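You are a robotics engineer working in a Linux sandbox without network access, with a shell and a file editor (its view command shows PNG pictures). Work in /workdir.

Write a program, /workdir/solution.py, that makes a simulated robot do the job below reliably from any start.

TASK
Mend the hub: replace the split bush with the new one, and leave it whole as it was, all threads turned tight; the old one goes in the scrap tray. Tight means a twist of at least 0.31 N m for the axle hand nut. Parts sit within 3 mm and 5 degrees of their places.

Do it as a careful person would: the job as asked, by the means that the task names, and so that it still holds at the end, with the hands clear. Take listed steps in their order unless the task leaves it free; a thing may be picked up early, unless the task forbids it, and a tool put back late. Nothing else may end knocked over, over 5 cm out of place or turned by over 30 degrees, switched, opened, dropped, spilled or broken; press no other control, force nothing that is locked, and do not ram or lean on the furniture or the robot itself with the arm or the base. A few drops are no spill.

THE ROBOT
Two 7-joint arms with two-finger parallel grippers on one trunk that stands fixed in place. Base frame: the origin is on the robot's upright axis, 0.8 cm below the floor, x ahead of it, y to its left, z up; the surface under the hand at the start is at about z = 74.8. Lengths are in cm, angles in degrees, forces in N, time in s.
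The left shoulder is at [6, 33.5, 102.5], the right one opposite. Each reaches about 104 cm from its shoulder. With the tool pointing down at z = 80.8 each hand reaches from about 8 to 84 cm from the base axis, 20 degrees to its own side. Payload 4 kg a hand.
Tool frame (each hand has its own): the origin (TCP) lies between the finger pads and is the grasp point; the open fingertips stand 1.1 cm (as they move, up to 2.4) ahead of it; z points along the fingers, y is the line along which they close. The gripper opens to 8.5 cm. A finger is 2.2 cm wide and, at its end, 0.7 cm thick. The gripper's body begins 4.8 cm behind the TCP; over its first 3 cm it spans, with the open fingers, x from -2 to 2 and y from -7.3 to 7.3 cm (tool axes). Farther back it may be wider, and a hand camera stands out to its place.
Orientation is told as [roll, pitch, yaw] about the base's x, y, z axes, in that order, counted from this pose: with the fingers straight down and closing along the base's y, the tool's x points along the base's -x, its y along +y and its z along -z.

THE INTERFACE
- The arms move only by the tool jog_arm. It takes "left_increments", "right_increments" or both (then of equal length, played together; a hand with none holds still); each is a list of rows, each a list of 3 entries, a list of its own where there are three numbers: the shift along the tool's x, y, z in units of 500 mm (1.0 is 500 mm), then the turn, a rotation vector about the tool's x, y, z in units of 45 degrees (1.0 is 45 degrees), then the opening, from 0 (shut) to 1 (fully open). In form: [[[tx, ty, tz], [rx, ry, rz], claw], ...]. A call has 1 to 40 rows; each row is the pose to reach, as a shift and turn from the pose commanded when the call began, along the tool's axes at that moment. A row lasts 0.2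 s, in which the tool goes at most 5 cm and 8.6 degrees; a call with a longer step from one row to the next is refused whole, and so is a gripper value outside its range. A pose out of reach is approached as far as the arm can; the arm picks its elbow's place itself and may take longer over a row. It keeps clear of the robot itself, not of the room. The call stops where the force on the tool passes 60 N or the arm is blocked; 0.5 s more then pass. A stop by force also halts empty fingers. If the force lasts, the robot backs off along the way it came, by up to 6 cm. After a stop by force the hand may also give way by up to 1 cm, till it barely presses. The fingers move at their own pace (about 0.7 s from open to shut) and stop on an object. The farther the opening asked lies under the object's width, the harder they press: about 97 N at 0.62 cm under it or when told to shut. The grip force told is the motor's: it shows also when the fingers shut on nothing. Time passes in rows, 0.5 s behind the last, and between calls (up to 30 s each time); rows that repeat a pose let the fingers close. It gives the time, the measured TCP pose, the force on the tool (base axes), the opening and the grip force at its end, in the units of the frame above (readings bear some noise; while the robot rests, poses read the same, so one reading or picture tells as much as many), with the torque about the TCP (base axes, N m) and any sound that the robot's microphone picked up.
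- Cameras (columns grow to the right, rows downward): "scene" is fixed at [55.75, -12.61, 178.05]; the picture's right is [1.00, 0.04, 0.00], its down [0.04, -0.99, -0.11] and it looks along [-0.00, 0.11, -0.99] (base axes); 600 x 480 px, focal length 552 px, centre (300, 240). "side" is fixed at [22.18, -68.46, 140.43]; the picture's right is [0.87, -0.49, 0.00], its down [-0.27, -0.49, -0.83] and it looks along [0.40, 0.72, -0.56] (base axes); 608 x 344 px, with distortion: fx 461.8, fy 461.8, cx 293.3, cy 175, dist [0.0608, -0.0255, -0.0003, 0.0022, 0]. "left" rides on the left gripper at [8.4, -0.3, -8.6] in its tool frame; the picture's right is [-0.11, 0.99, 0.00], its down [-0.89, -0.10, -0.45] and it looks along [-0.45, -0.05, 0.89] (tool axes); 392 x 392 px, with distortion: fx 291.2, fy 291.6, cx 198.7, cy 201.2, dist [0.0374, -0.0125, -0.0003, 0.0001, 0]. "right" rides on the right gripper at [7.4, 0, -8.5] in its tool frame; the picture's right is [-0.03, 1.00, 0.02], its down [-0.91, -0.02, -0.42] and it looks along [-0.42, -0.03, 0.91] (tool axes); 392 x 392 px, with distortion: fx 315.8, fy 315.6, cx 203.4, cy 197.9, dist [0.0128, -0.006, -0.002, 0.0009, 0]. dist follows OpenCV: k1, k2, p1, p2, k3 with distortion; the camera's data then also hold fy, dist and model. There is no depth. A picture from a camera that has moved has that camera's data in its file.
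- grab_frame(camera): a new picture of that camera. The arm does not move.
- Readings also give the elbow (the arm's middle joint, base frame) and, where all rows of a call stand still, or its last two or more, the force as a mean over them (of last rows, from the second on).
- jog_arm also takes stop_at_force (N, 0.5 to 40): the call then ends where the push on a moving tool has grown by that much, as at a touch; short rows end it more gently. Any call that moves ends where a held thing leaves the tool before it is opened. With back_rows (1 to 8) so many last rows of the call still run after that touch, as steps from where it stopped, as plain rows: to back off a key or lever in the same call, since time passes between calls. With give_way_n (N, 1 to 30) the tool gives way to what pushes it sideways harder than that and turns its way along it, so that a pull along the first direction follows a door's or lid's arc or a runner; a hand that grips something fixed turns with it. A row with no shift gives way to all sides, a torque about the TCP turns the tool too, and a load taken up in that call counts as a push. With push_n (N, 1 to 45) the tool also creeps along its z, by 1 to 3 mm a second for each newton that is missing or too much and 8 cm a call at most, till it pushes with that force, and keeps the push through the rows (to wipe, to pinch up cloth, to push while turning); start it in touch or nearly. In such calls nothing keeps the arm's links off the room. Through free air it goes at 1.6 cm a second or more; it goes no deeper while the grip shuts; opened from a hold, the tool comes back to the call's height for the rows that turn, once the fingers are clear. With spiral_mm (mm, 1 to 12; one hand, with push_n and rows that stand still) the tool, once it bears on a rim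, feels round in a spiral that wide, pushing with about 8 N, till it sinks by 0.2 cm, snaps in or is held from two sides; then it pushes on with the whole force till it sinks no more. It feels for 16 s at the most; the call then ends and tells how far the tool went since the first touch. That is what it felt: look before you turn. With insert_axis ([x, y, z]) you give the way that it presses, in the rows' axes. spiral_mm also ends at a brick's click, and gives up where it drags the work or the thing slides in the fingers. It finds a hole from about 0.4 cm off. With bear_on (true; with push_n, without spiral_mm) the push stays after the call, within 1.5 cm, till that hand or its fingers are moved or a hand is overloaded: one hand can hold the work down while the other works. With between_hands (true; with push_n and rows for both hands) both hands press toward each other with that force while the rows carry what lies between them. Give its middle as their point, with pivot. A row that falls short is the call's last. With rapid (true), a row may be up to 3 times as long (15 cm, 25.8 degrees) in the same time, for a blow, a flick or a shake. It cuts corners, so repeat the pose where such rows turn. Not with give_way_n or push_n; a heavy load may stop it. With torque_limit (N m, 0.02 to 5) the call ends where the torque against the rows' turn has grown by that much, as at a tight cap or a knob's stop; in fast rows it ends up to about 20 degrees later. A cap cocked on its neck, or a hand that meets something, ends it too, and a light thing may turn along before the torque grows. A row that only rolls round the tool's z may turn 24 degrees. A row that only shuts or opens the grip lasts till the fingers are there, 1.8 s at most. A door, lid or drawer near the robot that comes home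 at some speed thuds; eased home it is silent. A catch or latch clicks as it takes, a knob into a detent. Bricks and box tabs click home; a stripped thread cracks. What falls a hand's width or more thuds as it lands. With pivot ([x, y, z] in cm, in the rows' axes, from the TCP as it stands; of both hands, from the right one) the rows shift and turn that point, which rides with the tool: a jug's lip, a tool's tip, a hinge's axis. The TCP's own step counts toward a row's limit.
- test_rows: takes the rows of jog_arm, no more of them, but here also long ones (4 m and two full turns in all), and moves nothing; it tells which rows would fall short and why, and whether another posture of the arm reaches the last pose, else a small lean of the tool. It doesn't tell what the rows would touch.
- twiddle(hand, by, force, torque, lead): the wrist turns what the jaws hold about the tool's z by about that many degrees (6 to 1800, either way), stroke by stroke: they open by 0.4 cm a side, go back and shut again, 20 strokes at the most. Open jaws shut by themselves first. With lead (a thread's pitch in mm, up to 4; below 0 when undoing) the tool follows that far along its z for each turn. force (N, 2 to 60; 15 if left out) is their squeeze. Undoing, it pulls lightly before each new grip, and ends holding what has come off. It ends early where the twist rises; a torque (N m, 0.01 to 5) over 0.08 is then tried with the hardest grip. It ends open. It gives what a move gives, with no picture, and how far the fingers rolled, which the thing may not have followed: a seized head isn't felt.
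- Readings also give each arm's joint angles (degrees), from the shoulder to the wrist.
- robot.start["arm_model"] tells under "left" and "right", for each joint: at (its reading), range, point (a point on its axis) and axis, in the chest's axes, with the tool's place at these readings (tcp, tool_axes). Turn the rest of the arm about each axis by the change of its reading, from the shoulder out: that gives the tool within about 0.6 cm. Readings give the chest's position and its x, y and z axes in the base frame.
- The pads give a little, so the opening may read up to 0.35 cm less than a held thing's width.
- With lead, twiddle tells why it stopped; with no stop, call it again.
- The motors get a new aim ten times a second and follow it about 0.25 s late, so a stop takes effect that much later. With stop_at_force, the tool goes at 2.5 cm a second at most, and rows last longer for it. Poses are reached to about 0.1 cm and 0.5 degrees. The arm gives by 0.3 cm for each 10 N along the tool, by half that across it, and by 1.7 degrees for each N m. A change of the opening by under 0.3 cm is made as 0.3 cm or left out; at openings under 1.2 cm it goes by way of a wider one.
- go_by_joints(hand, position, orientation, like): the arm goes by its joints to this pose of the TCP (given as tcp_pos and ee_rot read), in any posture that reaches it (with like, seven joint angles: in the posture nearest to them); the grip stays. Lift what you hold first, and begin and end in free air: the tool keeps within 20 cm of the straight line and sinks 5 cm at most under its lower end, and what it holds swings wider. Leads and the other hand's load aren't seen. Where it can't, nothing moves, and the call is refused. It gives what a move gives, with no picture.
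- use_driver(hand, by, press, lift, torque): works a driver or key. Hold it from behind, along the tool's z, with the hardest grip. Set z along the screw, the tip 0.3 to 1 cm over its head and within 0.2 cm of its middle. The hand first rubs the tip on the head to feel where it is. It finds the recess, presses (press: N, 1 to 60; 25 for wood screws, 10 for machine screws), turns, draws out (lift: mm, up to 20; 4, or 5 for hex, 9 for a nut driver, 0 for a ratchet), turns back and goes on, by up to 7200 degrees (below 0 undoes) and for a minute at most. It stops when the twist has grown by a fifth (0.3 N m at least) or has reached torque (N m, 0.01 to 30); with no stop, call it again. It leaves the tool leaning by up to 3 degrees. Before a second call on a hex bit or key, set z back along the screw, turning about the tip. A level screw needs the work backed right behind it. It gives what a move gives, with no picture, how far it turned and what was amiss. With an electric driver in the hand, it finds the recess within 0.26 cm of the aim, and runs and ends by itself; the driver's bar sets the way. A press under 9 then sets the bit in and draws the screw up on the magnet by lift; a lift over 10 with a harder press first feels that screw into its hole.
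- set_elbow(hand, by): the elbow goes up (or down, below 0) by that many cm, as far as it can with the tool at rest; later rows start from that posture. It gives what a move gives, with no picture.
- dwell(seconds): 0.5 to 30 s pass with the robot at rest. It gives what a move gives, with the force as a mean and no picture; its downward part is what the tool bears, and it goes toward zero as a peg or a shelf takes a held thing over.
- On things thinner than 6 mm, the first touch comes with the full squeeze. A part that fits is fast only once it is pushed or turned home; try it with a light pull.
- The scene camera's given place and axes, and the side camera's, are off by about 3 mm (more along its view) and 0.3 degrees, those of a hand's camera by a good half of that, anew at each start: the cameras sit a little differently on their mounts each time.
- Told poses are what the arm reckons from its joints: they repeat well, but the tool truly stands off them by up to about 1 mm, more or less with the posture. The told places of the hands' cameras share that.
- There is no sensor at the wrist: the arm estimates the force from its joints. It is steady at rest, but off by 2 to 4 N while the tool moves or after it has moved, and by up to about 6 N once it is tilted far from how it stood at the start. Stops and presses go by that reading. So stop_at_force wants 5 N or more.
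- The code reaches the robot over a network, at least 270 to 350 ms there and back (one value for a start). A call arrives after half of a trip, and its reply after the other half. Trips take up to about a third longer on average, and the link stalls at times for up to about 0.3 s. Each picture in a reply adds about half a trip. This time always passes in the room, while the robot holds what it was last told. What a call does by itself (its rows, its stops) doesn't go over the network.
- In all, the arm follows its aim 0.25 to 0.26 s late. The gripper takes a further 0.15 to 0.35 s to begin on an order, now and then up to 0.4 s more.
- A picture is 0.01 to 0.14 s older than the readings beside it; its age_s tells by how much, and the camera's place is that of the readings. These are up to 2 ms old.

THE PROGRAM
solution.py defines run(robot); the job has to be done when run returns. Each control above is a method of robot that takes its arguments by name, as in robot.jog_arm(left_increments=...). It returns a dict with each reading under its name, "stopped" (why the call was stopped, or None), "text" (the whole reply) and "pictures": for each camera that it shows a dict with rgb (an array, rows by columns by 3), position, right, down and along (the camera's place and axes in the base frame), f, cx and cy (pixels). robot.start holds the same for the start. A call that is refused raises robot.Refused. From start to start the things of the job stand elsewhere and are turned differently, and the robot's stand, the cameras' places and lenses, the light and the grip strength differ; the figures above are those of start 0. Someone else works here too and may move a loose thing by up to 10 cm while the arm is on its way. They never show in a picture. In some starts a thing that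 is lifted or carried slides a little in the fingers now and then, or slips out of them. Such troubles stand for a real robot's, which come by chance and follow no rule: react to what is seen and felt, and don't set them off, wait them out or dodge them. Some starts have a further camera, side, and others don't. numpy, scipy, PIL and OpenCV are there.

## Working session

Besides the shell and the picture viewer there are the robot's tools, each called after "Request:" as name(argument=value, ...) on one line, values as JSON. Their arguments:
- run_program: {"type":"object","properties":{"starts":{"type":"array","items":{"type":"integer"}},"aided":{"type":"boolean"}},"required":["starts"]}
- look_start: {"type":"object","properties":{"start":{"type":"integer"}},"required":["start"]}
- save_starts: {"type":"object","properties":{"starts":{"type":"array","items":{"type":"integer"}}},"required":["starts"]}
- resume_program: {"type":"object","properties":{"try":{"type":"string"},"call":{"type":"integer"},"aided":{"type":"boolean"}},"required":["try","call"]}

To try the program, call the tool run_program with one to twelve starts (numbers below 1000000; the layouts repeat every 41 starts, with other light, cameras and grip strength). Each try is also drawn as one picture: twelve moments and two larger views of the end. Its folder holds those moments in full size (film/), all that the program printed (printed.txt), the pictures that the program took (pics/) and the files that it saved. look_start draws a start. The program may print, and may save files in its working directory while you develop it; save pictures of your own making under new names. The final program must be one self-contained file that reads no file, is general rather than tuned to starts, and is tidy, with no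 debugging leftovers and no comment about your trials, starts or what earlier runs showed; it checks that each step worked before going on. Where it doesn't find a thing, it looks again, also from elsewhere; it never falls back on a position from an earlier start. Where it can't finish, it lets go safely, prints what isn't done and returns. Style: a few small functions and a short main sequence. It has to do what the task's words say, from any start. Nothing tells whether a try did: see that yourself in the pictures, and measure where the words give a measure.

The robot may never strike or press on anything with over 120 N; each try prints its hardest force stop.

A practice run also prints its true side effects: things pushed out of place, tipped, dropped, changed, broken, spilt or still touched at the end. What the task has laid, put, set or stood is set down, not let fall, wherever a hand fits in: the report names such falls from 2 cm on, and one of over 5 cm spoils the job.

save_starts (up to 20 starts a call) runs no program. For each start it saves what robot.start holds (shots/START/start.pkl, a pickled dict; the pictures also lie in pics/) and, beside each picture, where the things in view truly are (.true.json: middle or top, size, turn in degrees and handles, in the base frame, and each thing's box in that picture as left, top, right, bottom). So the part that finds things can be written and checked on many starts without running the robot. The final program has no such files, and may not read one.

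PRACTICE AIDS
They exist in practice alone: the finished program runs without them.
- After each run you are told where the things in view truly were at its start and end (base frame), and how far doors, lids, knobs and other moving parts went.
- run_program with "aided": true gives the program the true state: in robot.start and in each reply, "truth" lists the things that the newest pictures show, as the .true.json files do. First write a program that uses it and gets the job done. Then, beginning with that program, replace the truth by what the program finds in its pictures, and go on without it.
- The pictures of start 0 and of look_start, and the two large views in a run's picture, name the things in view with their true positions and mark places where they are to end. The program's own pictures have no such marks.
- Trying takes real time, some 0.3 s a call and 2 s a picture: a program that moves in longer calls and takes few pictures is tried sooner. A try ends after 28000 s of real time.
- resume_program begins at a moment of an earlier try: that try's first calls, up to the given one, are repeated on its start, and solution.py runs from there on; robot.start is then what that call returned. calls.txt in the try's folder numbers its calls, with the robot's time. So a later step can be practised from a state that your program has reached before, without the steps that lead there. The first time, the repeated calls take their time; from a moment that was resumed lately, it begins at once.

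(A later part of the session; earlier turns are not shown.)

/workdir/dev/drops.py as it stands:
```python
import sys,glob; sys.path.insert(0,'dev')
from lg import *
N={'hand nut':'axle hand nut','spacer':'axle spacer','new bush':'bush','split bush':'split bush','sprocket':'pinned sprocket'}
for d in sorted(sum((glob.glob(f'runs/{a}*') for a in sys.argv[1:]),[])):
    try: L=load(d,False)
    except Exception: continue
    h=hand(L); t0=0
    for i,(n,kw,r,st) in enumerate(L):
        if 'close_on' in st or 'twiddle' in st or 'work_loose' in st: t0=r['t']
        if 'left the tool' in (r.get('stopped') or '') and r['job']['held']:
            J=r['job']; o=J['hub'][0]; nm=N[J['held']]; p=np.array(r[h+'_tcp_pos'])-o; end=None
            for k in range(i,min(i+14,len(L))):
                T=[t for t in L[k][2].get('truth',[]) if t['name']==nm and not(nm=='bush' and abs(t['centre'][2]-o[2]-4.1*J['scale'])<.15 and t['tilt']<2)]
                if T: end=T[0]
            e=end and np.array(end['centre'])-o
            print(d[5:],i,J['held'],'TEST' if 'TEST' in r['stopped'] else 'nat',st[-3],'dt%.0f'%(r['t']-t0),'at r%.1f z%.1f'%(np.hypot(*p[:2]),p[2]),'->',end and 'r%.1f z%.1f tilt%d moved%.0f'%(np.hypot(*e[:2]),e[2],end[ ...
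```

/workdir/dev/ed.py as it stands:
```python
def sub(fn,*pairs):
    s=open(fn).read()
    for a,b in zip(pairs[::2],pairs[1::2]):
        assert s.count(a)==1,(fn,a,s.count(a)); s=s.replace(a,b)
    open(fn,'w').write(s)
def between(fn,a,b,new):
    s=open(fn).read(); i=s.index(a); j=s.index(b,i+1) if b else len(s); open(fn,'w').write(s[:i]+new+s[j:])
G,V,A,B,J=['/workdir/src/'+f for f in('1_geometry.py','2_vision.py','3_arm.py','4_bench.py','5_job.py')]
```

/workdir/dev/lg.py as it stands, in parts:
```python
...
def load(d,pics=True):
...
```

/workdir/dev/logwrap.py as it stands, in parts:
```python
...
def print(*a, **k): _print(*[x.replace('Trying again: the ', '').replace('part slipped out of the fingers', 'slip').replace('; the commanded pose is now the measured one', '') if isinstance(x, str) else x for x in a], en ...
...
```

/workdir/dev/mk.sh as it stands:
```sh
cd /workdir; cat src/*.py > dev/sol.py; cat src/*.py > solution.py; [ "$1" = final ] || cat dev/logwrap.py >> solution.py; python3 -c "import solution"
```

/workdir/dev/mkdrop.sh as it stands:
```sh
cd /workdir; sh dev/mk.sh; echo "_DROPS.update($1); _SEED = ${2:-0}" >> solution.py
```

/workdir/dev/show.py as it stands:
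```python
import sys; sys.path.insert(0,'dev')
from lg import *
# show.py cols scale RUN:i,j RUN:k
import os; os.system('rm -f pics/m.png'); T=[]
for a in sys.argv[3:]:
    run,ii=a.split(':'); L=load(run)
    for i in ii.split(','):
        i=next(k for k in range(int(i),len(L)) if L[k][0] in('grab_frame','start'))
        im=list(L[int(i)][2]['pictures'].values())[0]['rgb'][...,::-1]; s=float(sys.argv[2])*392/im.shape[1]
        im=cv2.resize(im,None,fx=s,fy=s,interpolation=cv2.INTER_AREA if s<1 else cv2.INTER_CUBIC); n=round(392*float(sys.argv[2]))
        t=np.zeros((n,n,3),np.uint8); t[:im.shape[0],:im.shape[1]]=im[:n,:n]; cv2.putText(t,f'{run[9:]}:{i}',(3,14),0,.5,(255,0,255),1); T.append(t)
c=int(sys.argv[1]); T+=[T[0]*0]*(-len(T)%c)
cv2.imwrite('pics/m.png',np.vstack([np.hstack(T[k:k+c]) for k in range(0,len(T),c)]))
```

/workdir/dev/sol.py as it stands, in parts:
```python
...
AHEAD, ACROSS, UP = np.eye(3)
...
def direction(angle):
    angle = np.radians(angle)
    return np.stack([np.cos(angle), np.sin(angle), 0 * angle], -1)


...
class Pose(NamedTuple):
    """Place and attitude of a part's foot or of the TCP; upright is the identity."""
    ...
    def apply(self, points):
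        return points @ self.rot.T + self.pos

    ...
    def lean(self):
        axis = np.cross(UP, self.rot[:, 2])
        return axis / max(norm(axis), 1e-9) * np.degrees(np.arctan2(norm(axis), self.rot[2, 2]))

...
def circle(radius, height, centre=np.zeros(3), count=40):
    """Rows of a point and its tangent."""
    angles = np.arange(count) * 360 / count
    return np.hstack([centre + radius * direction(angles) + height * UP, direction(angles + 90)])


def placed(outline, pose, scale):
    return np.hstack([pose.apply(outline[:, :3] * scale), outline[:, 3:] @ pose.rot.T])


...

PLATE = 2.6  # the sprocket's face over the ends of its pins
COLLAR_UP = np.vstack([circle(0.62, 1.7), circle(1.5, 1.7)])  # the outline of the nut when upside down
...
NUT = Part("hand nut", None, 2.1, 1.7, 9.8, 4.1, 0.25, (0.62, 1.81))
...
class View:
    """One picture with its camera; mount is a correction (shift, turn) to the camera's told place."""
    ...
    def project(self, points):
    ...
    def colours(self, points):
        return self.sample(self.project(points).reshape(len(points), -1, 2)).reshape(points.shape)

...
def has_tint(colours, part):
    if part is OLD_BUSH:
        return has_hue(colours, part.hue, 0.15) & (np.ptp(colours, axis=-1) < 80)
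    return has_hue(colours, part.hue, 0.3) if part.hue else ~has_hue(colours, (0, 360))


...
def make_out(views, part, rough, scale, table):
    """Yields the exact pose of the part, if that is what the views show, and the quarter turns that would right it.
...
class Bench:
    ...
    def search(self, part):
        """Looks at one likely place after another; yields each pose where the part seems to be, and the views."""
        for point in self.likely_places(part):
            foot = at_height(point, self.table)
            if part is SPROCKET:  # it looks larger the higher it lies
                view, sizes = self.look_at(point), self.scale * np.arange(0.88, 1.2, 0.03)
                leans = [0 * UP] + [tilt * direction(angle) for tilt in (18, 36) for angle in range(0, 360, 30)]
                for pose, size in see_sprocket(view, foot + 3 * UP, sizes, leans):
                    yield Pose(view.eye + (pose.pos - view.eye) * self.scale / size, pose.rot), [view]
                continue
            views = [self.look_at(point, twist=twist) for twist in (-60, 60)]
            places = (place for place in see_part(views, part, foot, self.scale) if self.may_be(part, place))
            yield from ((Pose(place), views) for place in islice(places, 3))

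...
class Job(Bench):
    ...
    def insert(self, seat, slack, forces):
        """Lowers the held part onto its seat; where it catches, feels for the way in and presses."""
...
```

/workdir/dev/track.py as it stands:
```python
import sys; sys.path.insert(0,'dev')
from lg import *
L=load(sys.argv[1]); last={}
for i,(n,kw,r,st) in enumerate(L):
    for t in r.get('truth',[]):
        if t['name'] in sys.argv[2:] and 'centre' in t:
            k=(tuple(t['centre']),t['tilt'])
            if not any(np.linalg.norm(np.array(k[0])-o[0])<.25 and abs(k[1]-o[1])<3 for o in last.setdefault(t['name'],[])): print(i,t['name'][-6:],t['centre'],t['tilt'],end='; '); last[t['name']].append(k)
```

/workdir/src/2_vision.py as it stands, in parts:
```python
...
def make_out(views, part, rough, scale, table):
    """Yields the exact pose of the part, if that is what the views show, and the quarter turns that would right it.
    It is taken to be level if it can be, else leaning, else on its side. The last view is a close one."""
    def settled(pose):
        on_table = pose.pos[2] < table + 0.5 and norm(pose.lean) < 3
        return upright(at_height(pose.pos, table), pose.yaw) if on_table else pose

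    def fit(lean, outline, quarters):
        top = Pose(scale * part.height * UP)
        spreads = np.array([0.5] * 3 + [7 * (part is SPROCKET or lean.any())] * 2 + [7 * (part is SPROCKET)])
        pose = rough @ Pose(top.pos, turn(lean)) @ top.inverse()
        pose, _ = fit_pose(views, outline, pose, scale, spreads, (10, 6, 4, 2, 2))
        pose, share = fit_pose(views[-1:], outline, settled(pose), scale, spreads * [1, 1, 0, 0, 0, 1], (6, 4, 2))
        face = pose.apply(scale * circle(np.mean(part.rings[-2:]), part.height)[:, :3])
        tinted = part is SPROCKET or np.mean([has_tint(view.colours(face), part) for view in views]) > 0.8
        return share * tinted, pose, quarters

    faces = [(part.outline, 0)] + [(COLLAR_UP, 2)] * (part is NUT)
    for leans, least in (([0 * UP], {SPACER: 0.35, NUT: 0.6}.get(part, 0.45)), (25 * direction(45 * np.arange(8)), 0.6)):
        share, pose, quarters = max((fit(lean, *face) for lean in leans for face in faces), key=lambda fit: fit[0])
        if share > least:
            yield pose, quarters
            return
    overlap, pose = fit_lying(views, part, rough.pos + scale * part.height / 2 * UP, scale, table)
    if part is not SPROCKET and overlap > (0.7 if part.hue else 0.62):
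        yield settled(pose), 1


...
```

```bash
cd /workdir && cat > dev/e16.py <<'E'
import sys; sys.path.insert(0,'dev')
from lg import *
import sol
from sol import *
L=load('024_start25'); J=L[334][2]['job']; vs=[View(L[i][2]['pictures']['right'],J['mount']) for i in (334,336,341)]
fp=sol.fit_pose; R=[]
def f(views,outline,*a):
    p,s=fp(views,outline,*a)
    if len(views)==1:
        face=p.apply(J['scale']*circle(1.215,1.7)[:,:3]); R.append((s,p,outline))
        print(outline is COLLAR_UP,round(s,2),p.pos.round(2),p.lean.round(),[round(has_tint(v.colours(face),NUT).mean(),2) for v in vs])
    return p,s
sol.fit_pose=f
print(list(make_out(vs,NUT,Pose(np.array([58.5,-7.5,81.7])),J['scale'],J['table'])))
s,p,o=max(R,key=lambda r:r[0]); T=[]
for v in vs:
    px=v.project(placed(o,p,J['scale'])[:,:3]); c=px.mean(0).astype(int); im=cv2.resize(v.data['rgb'][c[1]-55:c[1]+55,c[0]-55:c[0]+55,::-1],None,fx=3,fy=3)
    for q in px: cv2.circle(im,tuple(((q-c+55.5)*3).astype(int).tolist()),1,(255,0,255),-1)
    T.append(im)
cv2.imwrite('pics/m.png',np.hstack(T))
E
python3 dev/e16.py
```

```text
False 0.24 [58.68 -7.51 81.89] [0. 0. 0.] [np.float64(1.0), np.float64(1.0), np.float64(1.0)]
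True 0.23 [58.68 -7.45 81.9 ] [0. 0. 0.] [np.float64(1.0), np.float64(1.0), np.float64(1.0)]
False 0.36 [59.08 -7.15 82.13] [ 14. -14.   0.] [np.float64(1.0), np.float64(1.0), np.float64(1.0)]
True 0.24 [58.55 -7.01 81.72] [21. -2.  0.] [np.float64(1.0), np.float64(1.0), np.float64(1.0)]
False 0.23 [58.05 -7.21 81.79] [14. 21. -0.] [np.float64(1.0), np.float64(1.0), np.float64(0.95)]
True 0.25 [58.39 -6.93 81.77] [23.  5. -0.] [np.float64(1.0), np.float64(1.0), np.float64(1.0)]
False 0.22 [57.65 -7.61 81.89] [-2. 33.  0.] [np.float64(1.0), np.float64(1.0), np.float64(0.92)]
True 0.23 [57.65 -7.55 81.59] [ 0. 28. -0.] [np.float64(1.0), np.float64(1.0), np.float64(0.95)]
False 0.24 [58.04 -8.11 81.84] [-15.  24.   0.] [np.float64(1.0), np.float64(1.0), np.float64(0.95)]
True 0.21 [58.09 -8.18 81.63] [-21.  15.   0.] [np.float64(1.0), np.float64(1.0), np.float64(0.95)]
False 0.25 [58.53 -8.18 81.86] [-20.   6.   0.] [np.float64(1.0), np.float64(1.0), np.float64(0.95)]
True 0.22 [58.81 -8.02 81.77] [-20. -11.   0.] [np.float64(1.0), np.float64(1.0), np.float64(1.0)]
False 0.3 [59.23 -7.56 82.23] [ -2. -22.   0.] [np.float64(1.0), np.float64(1.0), np.float64(1.0)]
True 0.25 [58.88 -7.85 81.73] [-11. -17.   0.] [np.float64(1.0), np.float64(1.0), np.float64(1.0)]
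False 0.42 [59.36 -7.35 82.31] [  5. -24.   0.] [np.float64(1.0), np.float64(1.0), np.float64(1.0)]
True 0.41 [58.88 -7.52 81.63] [  0. -17.   0.] [np.float64(1.0), np.float64(1.0), np.float64(1.0)]
False 0.4 [59.19 -7.25 82.18] [  9. -18.   0.] [np.float64(1.0), np.float64(1.0), np.float64(1.0)]
True 0.36 [59.03 -7.14 82.06] [ 14. -13.   0.] [np.float64(1.0), np.float64(1.0), np.float64(1.0)]
[]
```

View /workdir/pics/m.png

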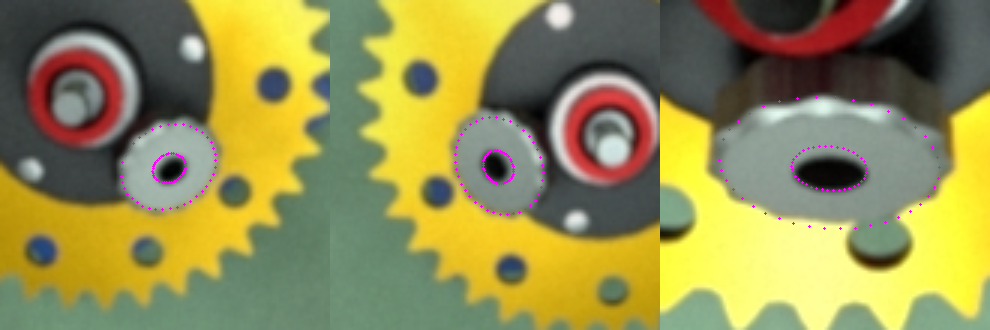

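```bash
cd /workdir && cat > /tmp/e.py <<'E'
import sys; sys.path.insert(0,'dev')
from ed import *
sub(V,"(25 * direction(45 * np.arange(8)), 0.6)):","(LEANS, 0.6)):")
sub(B,"""                leans = [0 * UP] + [tilt * direction(angle) for tilt in (18, 36) for angle in range(0, 360, 30)]
""","","sizes, leans):","sizes, [0 * UP] + LEANS):")
sub(G,"PLATE = 2.6","LEANS = [tilt * direction(angle) for tilt in (18, 36) for angle in range(0, 360, 30)]  # of a dropped part\nPLATE = 2.6")
E
python3 /tmp/e.py && sh dev/mk.sh && python3 dev/e16.py | sort -k2 -n -r | head -5 | cut -c1-60; sh dev/mkdrop.sh "{'hand nut':.5,'spacer':.5,'new bush':1,'split bush':.6,'sprocket':.35}" 2
```

```text
False 0.44 [59.36 -7.4  82.32] [  3. -24.   0.] [np.float64(
False 0.43 [59.37 -7.35 82.33] [  4. -25.   0.] [np.float64(
False 0.43 [59.32 -7.27 82.3 ] [  9. -23.   0.] [np.float64(
True 0.42 [59.08 -7.54 81.85] [ -0. -25.   0.] [np.float64(1
True 0.41 [58.85 -7.51 81.61] [  0. -16.   0.] [np.float64(1
```

Request:
run_program(starts=[25,26,34,36,37,38,39,19], aided=true)

```text
start 25: the program ran to its end; ended at 2458 s after 846 calls; force stops 0; side effects: none; picture: runs/025_start25/film.png
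truly, at the start (base frame, cm): bush middle [51.6, 0.0, 76.3], turned 132.0 degrees; pinned sprocket middle [62.7, -6.2, 81.3], turned -83.0 degrees; axle spacer middle [62.7, -6.1, 84.5], turned -83.0 degrees; axle hand nut middle [62.7, -6.1, 86.1], turned -83.0 degrees; cush scrap top [55.3, 18.3, 75.3], turned 52.0 degrees; scrap tray middle [55.3, 18.3, 76.4], turned 52.0 degrees
truly, at the end (base frame, cm): bush middle [60.9, -2.1, 79.2], turned 50.0 degrees; pinned sprocket middle [62.7, -6.1, 81.3], turned -83.0 degrees; axle spacer middle [62.7, -6.0, 84.5], turned 166.0 degrees; axle hand nut middle [59.0, -7.5, 83.0], turned 42.0 degrees; split bush middle [55.2, 18.5, 76.7], turned -128.0 degrees; cush scrap top [55.3, 18.3, 75.3], turned 52.0 degrees
@ 61 slip. @ 102 slip. @ 136 slip. @ 183 spacer had fallen over. @ 255 slip. @ 346 slip. @ 365 new bush has to be gripped afresh. @ 369 slip. @ 411 new bush had fallen over. @ 446 new bush does not go home. @ 538 slip. @ 592 spacer had fallen over. @ 642 slip. @ 782 Trying again: something is in the hand's way. @ 792 Trying again: something is in the hand's way. @ 801 Trying again: something is in the hand's way. @ 811 Trying again: something is in the hand's way. @ 820 Trying again: something is in the hand's way. @ 835 Trying again: something is in the hand's way. @ 844 Trying again: something is in the hand's way. @ 844 Stopped: it went wrong too often. Not done: fit the hand nut, tighten the hand nut. cpu 285 calls 847 presses [255, 438, 441, 444, 483]

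start 26: the program ran to its end; ended at 1776 s after 592 calls; force stops 0; side effects: none; picture: runs/025_start26/film.png
truly, at the start (base frame, cm): bush middle [55.8, -21.8, 76.1], turned 141.0 degrees; pinned sprocket middle [65.1, -11.8, 80.7], turned -102.0 degrees; axle spacer middle [65.1, -11.7, 83.6], turned -102.0 degrees; axle hand nut middle [65.1, -11.7, 85.3], turned 142.0 degrees; cush scrap top [71.8, 18.9, 75.2], turned -84.0 degrees; scrap tray middle [71.8, 18.9, 76.2], turned -84.0 degrees
truly, at the end (base frame, cm): bush middle [61.2, -10.8, 78.8], turned -102.0 degrees; bush middle [63.0, -15.1, 78.8], turned -103.0 degrees; bush middle [67.7, -14.7, 78.8], turned -102.0 degrees; bush middle [68.7, -10.1, 78.8], turned -30.0 degrees; bush middle [64.7, -7.7, 78.8], turned -102.0 degrees; pinned sprocket middle [65.1, -11.8, 80.7], turned -104.0 degrees; axle spacer middle [65.1, -11.7, 83.6], turned -16.0 degrees; axle hand nut middle [65.1, -11.7, 85.1], turned 142.0 degrees; split bush middle [72.4, 19.0, 76.5], turned 70.0 degrees; cush scrap top [71.9, 18.9, 75.2], turned -84.0 degrees
@ 78 slip. @ 105 arm did not get where it was sent. @ 150 spacer had fallen over. @ 170 slip. @ 213 slip. @ 292 slip. @ 345 new bush had fallen over. @ 363 slip. @ 421 slip. @ 492 spacer does not go home. The hub is mended. cpu 68 calls 593 presses [262, 394, 397, 451, 484, 487, 490]

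start 34: the program ran to its end; ended at 1143 s after 336 calls; force stops 0; side effects: none; picture: runs/025_start34/film.png
truly, at the start (base frame, cm): bush middle [54.5, -14.1, 74.7], turned 120.0 degrees; pinned sprocket middle [66.8, -5.7, 79.4], turned -94.0 degrees; axle spacer middle [66.8, -5.6, 82.3], turned -94.0 degrees; axle hand nut middle [66.8, -5.6, 83.8], turned 52.0 degrees; cush scrap top [69.9, 23.3, 73.8], turned -104.0 degrees; scrap tray middle [69.9, 23.3, 74.9], turned -104.0 degrees
truly, at the end (base frame, cm): bush middle [62.9, -5.4, 77.4], turned -94.0 degrees; bush middle [65.4, -9.3, 77.4], turned 155.0 degrees; bush middle [69.9, -8.1, 77.4], turned -94.0 degrees; bush middle [70.2, -3.5, 77.4], turned -94.0 degrees; bush middle [65.9, -1.8, 77.4], turned -94.0 degrees; pinned sprocket middle [66.9, -5.7, 79.4], turned -93.0 degrees; axle spacer middle [66.9, -5.6, 82.3], turned -93.0 degrees; axle hand nut middle [66.8, -5.6, 83.8], turned 54.0 degrees; split bush middle [70.0, 15.2, 74.7], turned -118.0 degrees; cush scrap top [70.0, 23.6, 73.8], turned -104.0 degrees
@ 129 slip. @ 158 slip. @ 272 fingers missed the hand nut. The hub is mended. cpu 23 calls 337 presses [127, 190]

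start 36: the program ran to its end; ended at 1638 s after 511 calls; force stops 0; side effects: none; picture: runs/025_start36/film.png
truly, at the start (base frame, cm): bush middle [68.5, -1.0, 76.1], turned 114.0 degrees; pinned sprocket middle [66.9, -18.4, 80.7], turned -102.0 degrees; axle spacer middle [66.9, -18.3, 83.5], turned -102.0 degrees; axle hand nut middle [66.9, -18.3, 85.0], turned -102.0 degrees; cush scrap top [72.9, 9.9, 75.3], turned -102.0 degrees; scrap tray middle [72.9, 9.9, 76.4], turned -102.0 degrees
truly, at the end (base frame, cm): bush middle [63.1, -17.6, 78.8], turned -101.0 degrees; bush middle [65.0, -21.7, 78.8], turned -28.0 degrees; bush middle [69.5, -21.2, 78.8], turned -101.0 degrees; bush middle [70.4, -16.7, 78.8], turned -101.0 degrees; bush middle [66.4, -14.4, 78.8], turned -101.0 degrees; pinned sprocket middle [66.9, -18.4, 80.7], turned -101.0 degrees; axle spacer middle [66.9, -18.3, 83.5], turned -94.0 degrees; axle hand nut middle [66.9, -18.3, 85.0], turned -66.0 degrees; split bush middle [72.8, 9.8, 76.5], turned -149.0 degrees; cush scrap top [72.8, 9.8, 75.3], turned -102.0 degrees
@ 62 slip. @ 151 slip. @ 197 split bush had fallen over. @ 248 slip. @ 298 new bush had fallen over. @ 354 slip. @ 374 sprocket has to be gripped afresh. The hub is mended. cpu 56 calls 512 presses [149, 326, 329, 410, 413]

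start 37: the program ran to its end; ended at 1635 s after 521 calls; force stops 0; side effects: none; picture: runs/025_start37/film.png
truly, at the start (base frame, cm): bush middle [52.4, -28.9, 75.1], turned -38.0 degrees; pinned sprocket middle [57.1, -15.6, 79.8], turned -89.0 degrees; axle spacer middle [57.1, -15.5, 82.7], turned -89.0 degrees; axle hand nut middle [57.1, -15.5, 84.3], turned 27.0 degrees; cush scrap top [54.9, 14.7, 74.2], turned -87.0 degrees; scrap tray middle [54.9, 14.7, 75.2], turned -87.0 degrees
truly, at the end (base frame, cm): bush middle [53.1, -15.5, 77.8], turned -89.0 degrees; bush middle [55.9, -19.3, 77.8], turned -89.0 degrees; bush middle [60.4, -17.7, 77.8], turned -135.0 degrees; bush middle [60.3, -13.0, 77.8], turned -89.0 degrees; bush middle [55.8, -11.7, 77.8], turned -89.0 degrees; pinned sprocket middle [57.1, -15.5, 79.8], turned -89.0 degrees; axle spacer middle [57.1, -15.4, 82.7], turned 54.0 degrees; axle hand nut middle [57.1, -15.5, 84.2], turned -152.0 degrees; split bush middle [55.0, 14.7, 75.5], turned -32.0 degrees; cush scrap top [55.0, 14.8, 74.2], turned -87.0 degrees
@ 61 slip. @ 102 slip. @ 134 Trying again: something is in the hand's way. @ 203 slip. @ 250 split bush had fallen over. @ 301 slip. @ 356 slip. @ 408 slip. @ 430 fingers met something at the spacer. The hub is mended. cpu 63 calls 522 presses [200, 332]

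start 38: the program ran to its end; ended at 1483 s after 445 calls; force stops 0; side effects: none; picture: runs/025_start38/film.png
truly, at the start (base frame, cm): bush middle [44.3, 4.6, 75.0], turned 69.0 degrees; pinned sprocket middle [55.8, -18.4, 80.2], turned -88.0 degrees; axle spacer middle [55.8, -18.3, 83.4], turned -88.0 degrees; axle hand nut middle [55.8, -18.3, 85.1], turned -88.0 degrees; cush scrap top [56.3, 10.7, 74.0], turned -79.0 degrees; scrap tray middle [56.3, 10.7, 75.0], turned -79.0 degrees
truly, at the end (base frame, cm): bush middle [51.4, -18.4, 78.1], turned -88.0 degrees; bush middle [54.6, -22.5, 78.1], turned 57.0 degrees; bush middle [59.5, -20.8, 78.1], turned -88.0 degrees; bush middle [59.3, -15.6, 78.0], turned -88.0 degrees; bush middle [54.4, -14.1, 78.0], turned -89.0 degrees; pinned sprocket middle [55.8, -18.4, 80.2], turned -89.0 degrees; axle spacer middle [55.8, -18.3, 83.4], turned 135.0 degrees; axle hand nut middle [55.8, -18.3, 85.1], turned 35.0 degrees; split bush middle [56.3, 10.8, 75.4], turned -153.0 degrees; cush scrap top [56.3, 10.7, 74.0], turned -79.0 degrees
@ 80 slip. @ 122 slip. @ 181 slip. @ 233 slip. @ 329 slip. @ 381 slip. The hub is mended. cpu 46 calls 446 presses [179, 274, 304]

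start 39: the program ran to its end; ended at 2378 s after 751 calls; force stops 0; side effects: none; picture: runs/025_start39/film.png
truly, at the start (base frame, cm): bush middle [65.3, -30.4, 74.3], turned 170.0 degrees; pinned sprocket middle [61.0, -18.4, 78.9], turned -95.0 degrees; axle spacer middle [61.0, -18.3, 81.7], turned -95.0 degrees; axle hand nut middle [61.0, -18.3, 83.4], turned 111.0 degrees; cush scrap top [62.5, 13.6, 73.5], turned -104.0 degrees; scrap tray middle [62.5, 13.6, 74.5], turned -104.0 degrees; rear hub leaflet middle [86.5, -25.9, 86.2], turned -91.0 degrees
truly, at the end (base frame, cm): bush middle [57.0, -17.9, 77.0], turned -94.0 degrees; bush middle [59.4, -21.8, 77.0], turned -95.0 degrees; bush middle [63.8, -20.8, 77.0], turned -95.0 degrees; bush middle [64.3, -16.2, 77.0], turned 49.0 degrees; bush middle [60.1, -14.5, 77.0], turned -95.0 degrees; pinned sprocket middle [60.9, -18.3, 78.8], turned -95.0 degrees; axle spacer middle [60.9, -18.2, 81.7], turned -94.0 degrees; axle hand nut middle [61.0, -18.3, 83.1], turned 62.0 degrees; split bush middle [62.5, 13.5, 74.7], turned 72.0 degrees; cush scrap top [62.5, 13.6, 73.5], turned -104.0 degrees
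@ 97 slip. @ 119 slip. @ 198 slip. @ 335 Trying again: something is in the hand's way. @ 462 Trying again: something is in the hand's way. @ 523 new bush had fallen over. @ 577 slip. @ 597 sprocket has to be gripped afresh. @ 599 slip. @ 618 sprocket has to be gripped afresh. The hub is mended. cpu 269 calls 752 presses [167, 550, 553, 654]

start 19: the program ran to its end; ended at 1294 s after 399 calls; force stops 0; side effects: none; picture: runs/025_start19/film.png
truly, at the start (base frame, cm): bush middle [57.4, -13.4, 75.6], turned -71.0 degrees; pinned sprocket middle [70.6, -9.6, 80.6], turned -90.0 degrees; axle spacer middle [70.6, -9.5, 83.7], turned -90.0 degrees; axle hand nut middle [70.6, -9.5, 85.4], turned -90.0 degrees; cush scrap top [56.8, 5.2, 74.6], turned 56.0 degrees; scrap tray middle [56.8, 5.2, 75.6], turned 56.0 degrees
truly, at the end (base frame, cm): bush middle [66.3, -9.5, 78.5], turned -90.0 degrees; bush middle [69.3, -13.6, 78.5], turned -90.0 degrees; bush middle [74.1, -12.1, 78.5], turned -170.0 degrees; bush middle [74.1, -7.0, 78.5], turned -90.0 degrees; bush middle [69.4, -5.4, 78.5], turned -90.0 degrees; pinned sprocket middle [70.7, -9.6, 80.6], turned -91.0 degrees; axle spacer middle [70.7, -9.4, 83.7], turned -90.0 degrees; axle hand nut middle [70.6, -9.5, 85.4], turned 144.0 degrees; split bush middle [56.9, 5.3, 75.9], turned -178.0 degrees; cush scrap top [56.8, 5.2, 74.6], turned 56.0 degrees
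@ 94 slip. @ 182 slip. @ 234 new bush had fallen over. The hub is mended. cpu 42 calls 400 presses [152, 262, 298]
```

```bash
cd /workdir && python3 dev/drops.py 025 | cut -c10-
```

```text
19 94 sprocket TEST carry dt9 at r2.3 z19.8 -> r21.1 z2.4 tilt0 moved19
19 182 new bush TEST carry dt9 at r8.5 z12.4 -> r16.1 z1.3 tilt90 moved17
25 61 hand nut TEST carry dt12 at r11.5 z10.7 -> r20.3 z0.8 tilt0 moved10
25 102 spacer TEST carry dt12 at r20.4 z6.9 -> r20.2 z1.5 tilt90 moved1
25 136 spacer nat carry dt7 at r27.6 z7.7 -> r29.9 z1.5 tilt90 moved9
25 255 split bush nat work_loose dt0 at r4.2 z8.5 -> None
25 346 new bush TEST carry dt10 at r4.2 z12.3 -> None
25 369 new bush TEST carry dt17 at r21.1 z8.5 -> None
25 538 spacer TEST carry dt12 at r0.9 z16.7 -> r25.4 z1.5 tilt90 moved25
25 642 hand nut TEST carry dt11 at r3.3 z16.6 -> r4.0 z8.0 tilt31 moved1
26 78 spacer TEST carry dt10 at r11.5 z10.3 -> r10.9 z1.4 tilt90 moved6
26 170 spacer nat carry dt6 at r18.5 z7.1 -> r19.2 z0.6 tilt180 moved2
26 213 sprocket TEST carry dt10 at r9.6 z18.5 -> r8.6 z4.5 tilt29 moved2
26 292 new bush TEST carry dt9 at r9.7 z11.7 -> r19.2 z1.1 tilt90 moved14
26 363 new bush nat carry dt9 at r6.8 z11.7 -> r15.6 z1.2 tilt0 moved10
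26 421 sprocket nat carry dt6 at r17.0 z13.1 -> r19.3 z2.2 tilt0 moved2
34 129 split bush TEST carry dt11 at r21.2 z8.2 -> r21.0 z1.2 tilt90 moved2
34 158 new bush TEST carry dt8 at r12.3 z10.2 -> r13.8 z1.2 tilt0 moved1
36 62 hand nut TEST carry dt11 at r7.3 z10.1 -> r6.3 z6.9 tilt0 moved1
36 151 split bush TEST carry dt10 at r15.7 z8.4 -> r19.4 z1.1 tilt90 moved4
36 248 new bush TEST carry dt10 at r3.5 z16.8 -> r21.5 z1.1 tilt90 moved18
36 354 sprocket TEST carry dt10 at r12.2 z15.1 -> r11.3 z3.1 tilt20 moved2
37 61 hand nut TEST carry dt15 at r17.9 z6.9 -> r15.8 z0.7 tilt0 moved2
37 102 spacer TEST carry dt10 at r13.5 z10.3 -> r12.2 z0.6 tilt0 moved1
37 203 split bush TEST carry dt12 at r19.7 z8.3 -> r16.2 z1.1 tilt90 moved6
37 301 new bush TEST carry dt11 at r6.0 z11.7 -> r15.6 z1.2 tilt0 moved10
37 356 sprocket TEST carry dt9 at r16.6 z13.0 -> r16.9 z2.2 tilt0 moved0
37 408 spacer TEST carry dt12 at r0.9 z15.8 -> r17.7 z0.6 tilt0 moved17
38 80 spacer TEST carry dt10 at r12.0 z11.0 -> None
38 122 sprocket TEST go dt7 at r0.7 z17.2 -> None
38 181 split bush TEST carry dt11 at r22.2 z8.7 -> None
38 233 new bush TEST carry dt14 at r3.7 z16.9 -> None
38 329 spacer TEST carry dt12 at r8.3 z12.5 -> r8.6 z7.6 tilt180 moved1
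38 381 hand nut TEST carry dt12 at r0.9 z16.8 -> r8.6 z7.7 tilt0 moved8
39 97 sprocket nat go dt2 at r0.7 z10.7 -> r0.1 z5.7 tilt0 moved1
39 119 sprocket TEST carry dt12 at r16.9 z12.7 -> r16.3 z2.1 tilt0 moved1
39 198 new bush TEST carry dt10 at r3.5 z16.6 -> r13.2 z1.1 tilt90 moved14
39 577 sprocket TEST carry dt12 at r3.1 z17.9 -> r7.9 z4.7 tilt32 moved6
39 599 sprocket nat go dt8 at r9.6 z18.8 -> r8.1 z4.6 tilt31 moved2
```

```bash
cd /workdir && python3 dev/lg.py 025_start34 130 138 | grep PIC; python3 dev/lg.py 025_start34 267 272 | cut -c1-130; python3 dev/track.py 025_start34 'axle hand nut' | tr ';' '\n' | awk '$1>58 && $1<295' | tr '\n' ';'; echo; python3 dev/lg.py 025_start39 198 500 | grep 'close_looks PIC' | cut -c1-90 | sed 's/fit>pick_up>close_looks PIC ri//' | tr '\n' ';';  python3 dev/show.py 4 0.85 025_start34:135 025_start39:204,206,211
```

```text
136 scrap_bush>find_tray>look_at PIC ri
137 scrap_bush PIC ri
== 025_start34 right scale 0.968 table 73.53
267 824 e_looks>hover>travel>go>follow 49.28,-3.89,92.68 R -0.3,-0.3,-145.5 F -0.6,0.8,2.1 w 5.33  
268 830 looks>hover>travel>feel>follow 49.36,-3.85,80.4 R -0.2,0.1,-145.5 F -0.5,0.2,2.2 w 5.33  
269 fit>pick_up>close_looks PIC ri 49.31,-3.89,73.53 ln 0,0 sh 0.99
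270 832 fit>pick_up>close_on>go>follow 49.25,-3.92,79 R 0.3,0,-146 F -0.6,-0.1,1 w 5.33  
271 835 t>pick_up>close_on>feel>follow 49.35,-3.94,75.99 R 0,0.1,-145.6 F -0.4,1.9,1.7 w 5.33  
272 837 t>pick_up>close_on>set_opening 49.36,-3.93,76.02 R 0,0.1,-145.6 F -0.4,1.9,1.8 w 0.0  
 59 nd nut [66.9, -5.6, 87.2] 0; 60 nd nut [66.8, -5.7, 89.2] 0; 61 nd nut [49.3, -4.0, 78.7] 0; 63 nd nut [49.3, -3.9, 74.3] 0; 270 nd nut [41.9, -6.6, 74.3] 0; 271 nd nut [41.5, -6.7, 74.3] 0; 290 nd nut [41.5, -6.7, 76.3] 0; 291 nd nut [41.6, -6.7, 78.8] 0; 293 nd nut [66.9, -5.5, 87.6] 0;
212  53.88,-6.81,73.26 ln -12.6,-18.9 sh 0.38;216  60.58,-19.11,84.16 ln 11.2,-12.9 sh 0.33;219  76.93,-14.19,78.2 ln 17.1,46.5 sh 0.21;231  50.49,-8.03,73.24 ln 16.9,-16.1 sh 0.39;236  55.38,-2.36,73.17 ln 1.7,-25.6 sh 0.37;241  54.08,1.54,73.18 ln 2.8,-24.3 sh 0.38;270  46.11,-9.53,73.25 ln -18.8,-7.3 sh 0.38;274  58.54,-19.61,84.43 ln 5.8,-14.4 sh 0.28;294  50.47,-8.41,73 ln 7.6,-17.6 sh 0.4;299  54.88,-3.11,73.31 ln -15.8,-10.9 sh 0.39;304  52.91,-5.58,73.08 ln 19.2,5.4 sh 0.38;317  50.74,-9.02,73.24 ln -8.7,-22 sh 0.37;321  61.47,-19.59,84.39 ln -1.1,-47.8 sh 0.4;328  77.06,-8.38,78.62 ln 8.6,58.5 sh 0.39;332  81.08,-14.04,76.27 ln -0.9,-64.8 sh 1.0;345  81.29,-7.8,76.35 ln -1.6,-62.2 sh 0.73;359  50.39,-9.42,73.1 ln -18,-15.3 sh 0.38;364  55,-3.19,73.11 ln -19.7,-17 sh 0.36;369  54.13,1.25,73.43 ln -4.3,-24.6 sh 0.37;406  46.48,-8.64,73.09 ln 1.9,-18.5 sh 0.41;410  56.23,-19.93,84.59 ln -0.7,47.1 sh 0.28;422  54.09,-6.17,73.19 ln 3.9,-24.6 sh 0.38;427  55.17,-2.17,73.25 ln 6.5,-18.1 sh 0.38;432  54.03,1.13,73.14 ln -7.7,-23.1 sh 0.38;452  60.66,-17.71,86.68 ln 60,-29.6 sh 0.45;459  81.64,-8.91,77.71 ln -6.9,-65.1 sh 0.68;472  82.57,-7.32,77.11 ln -0,-64.6 sh 0.73;485  53.64,0.74,73.31 ln -16.1,-12.2 sh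 0.38;490  46.46,-8.2,73.31 ln 12.6,-15.8 sh 0.4;495  60.06,-4.9,73.1 ln 0,0 sh 0.23;
```

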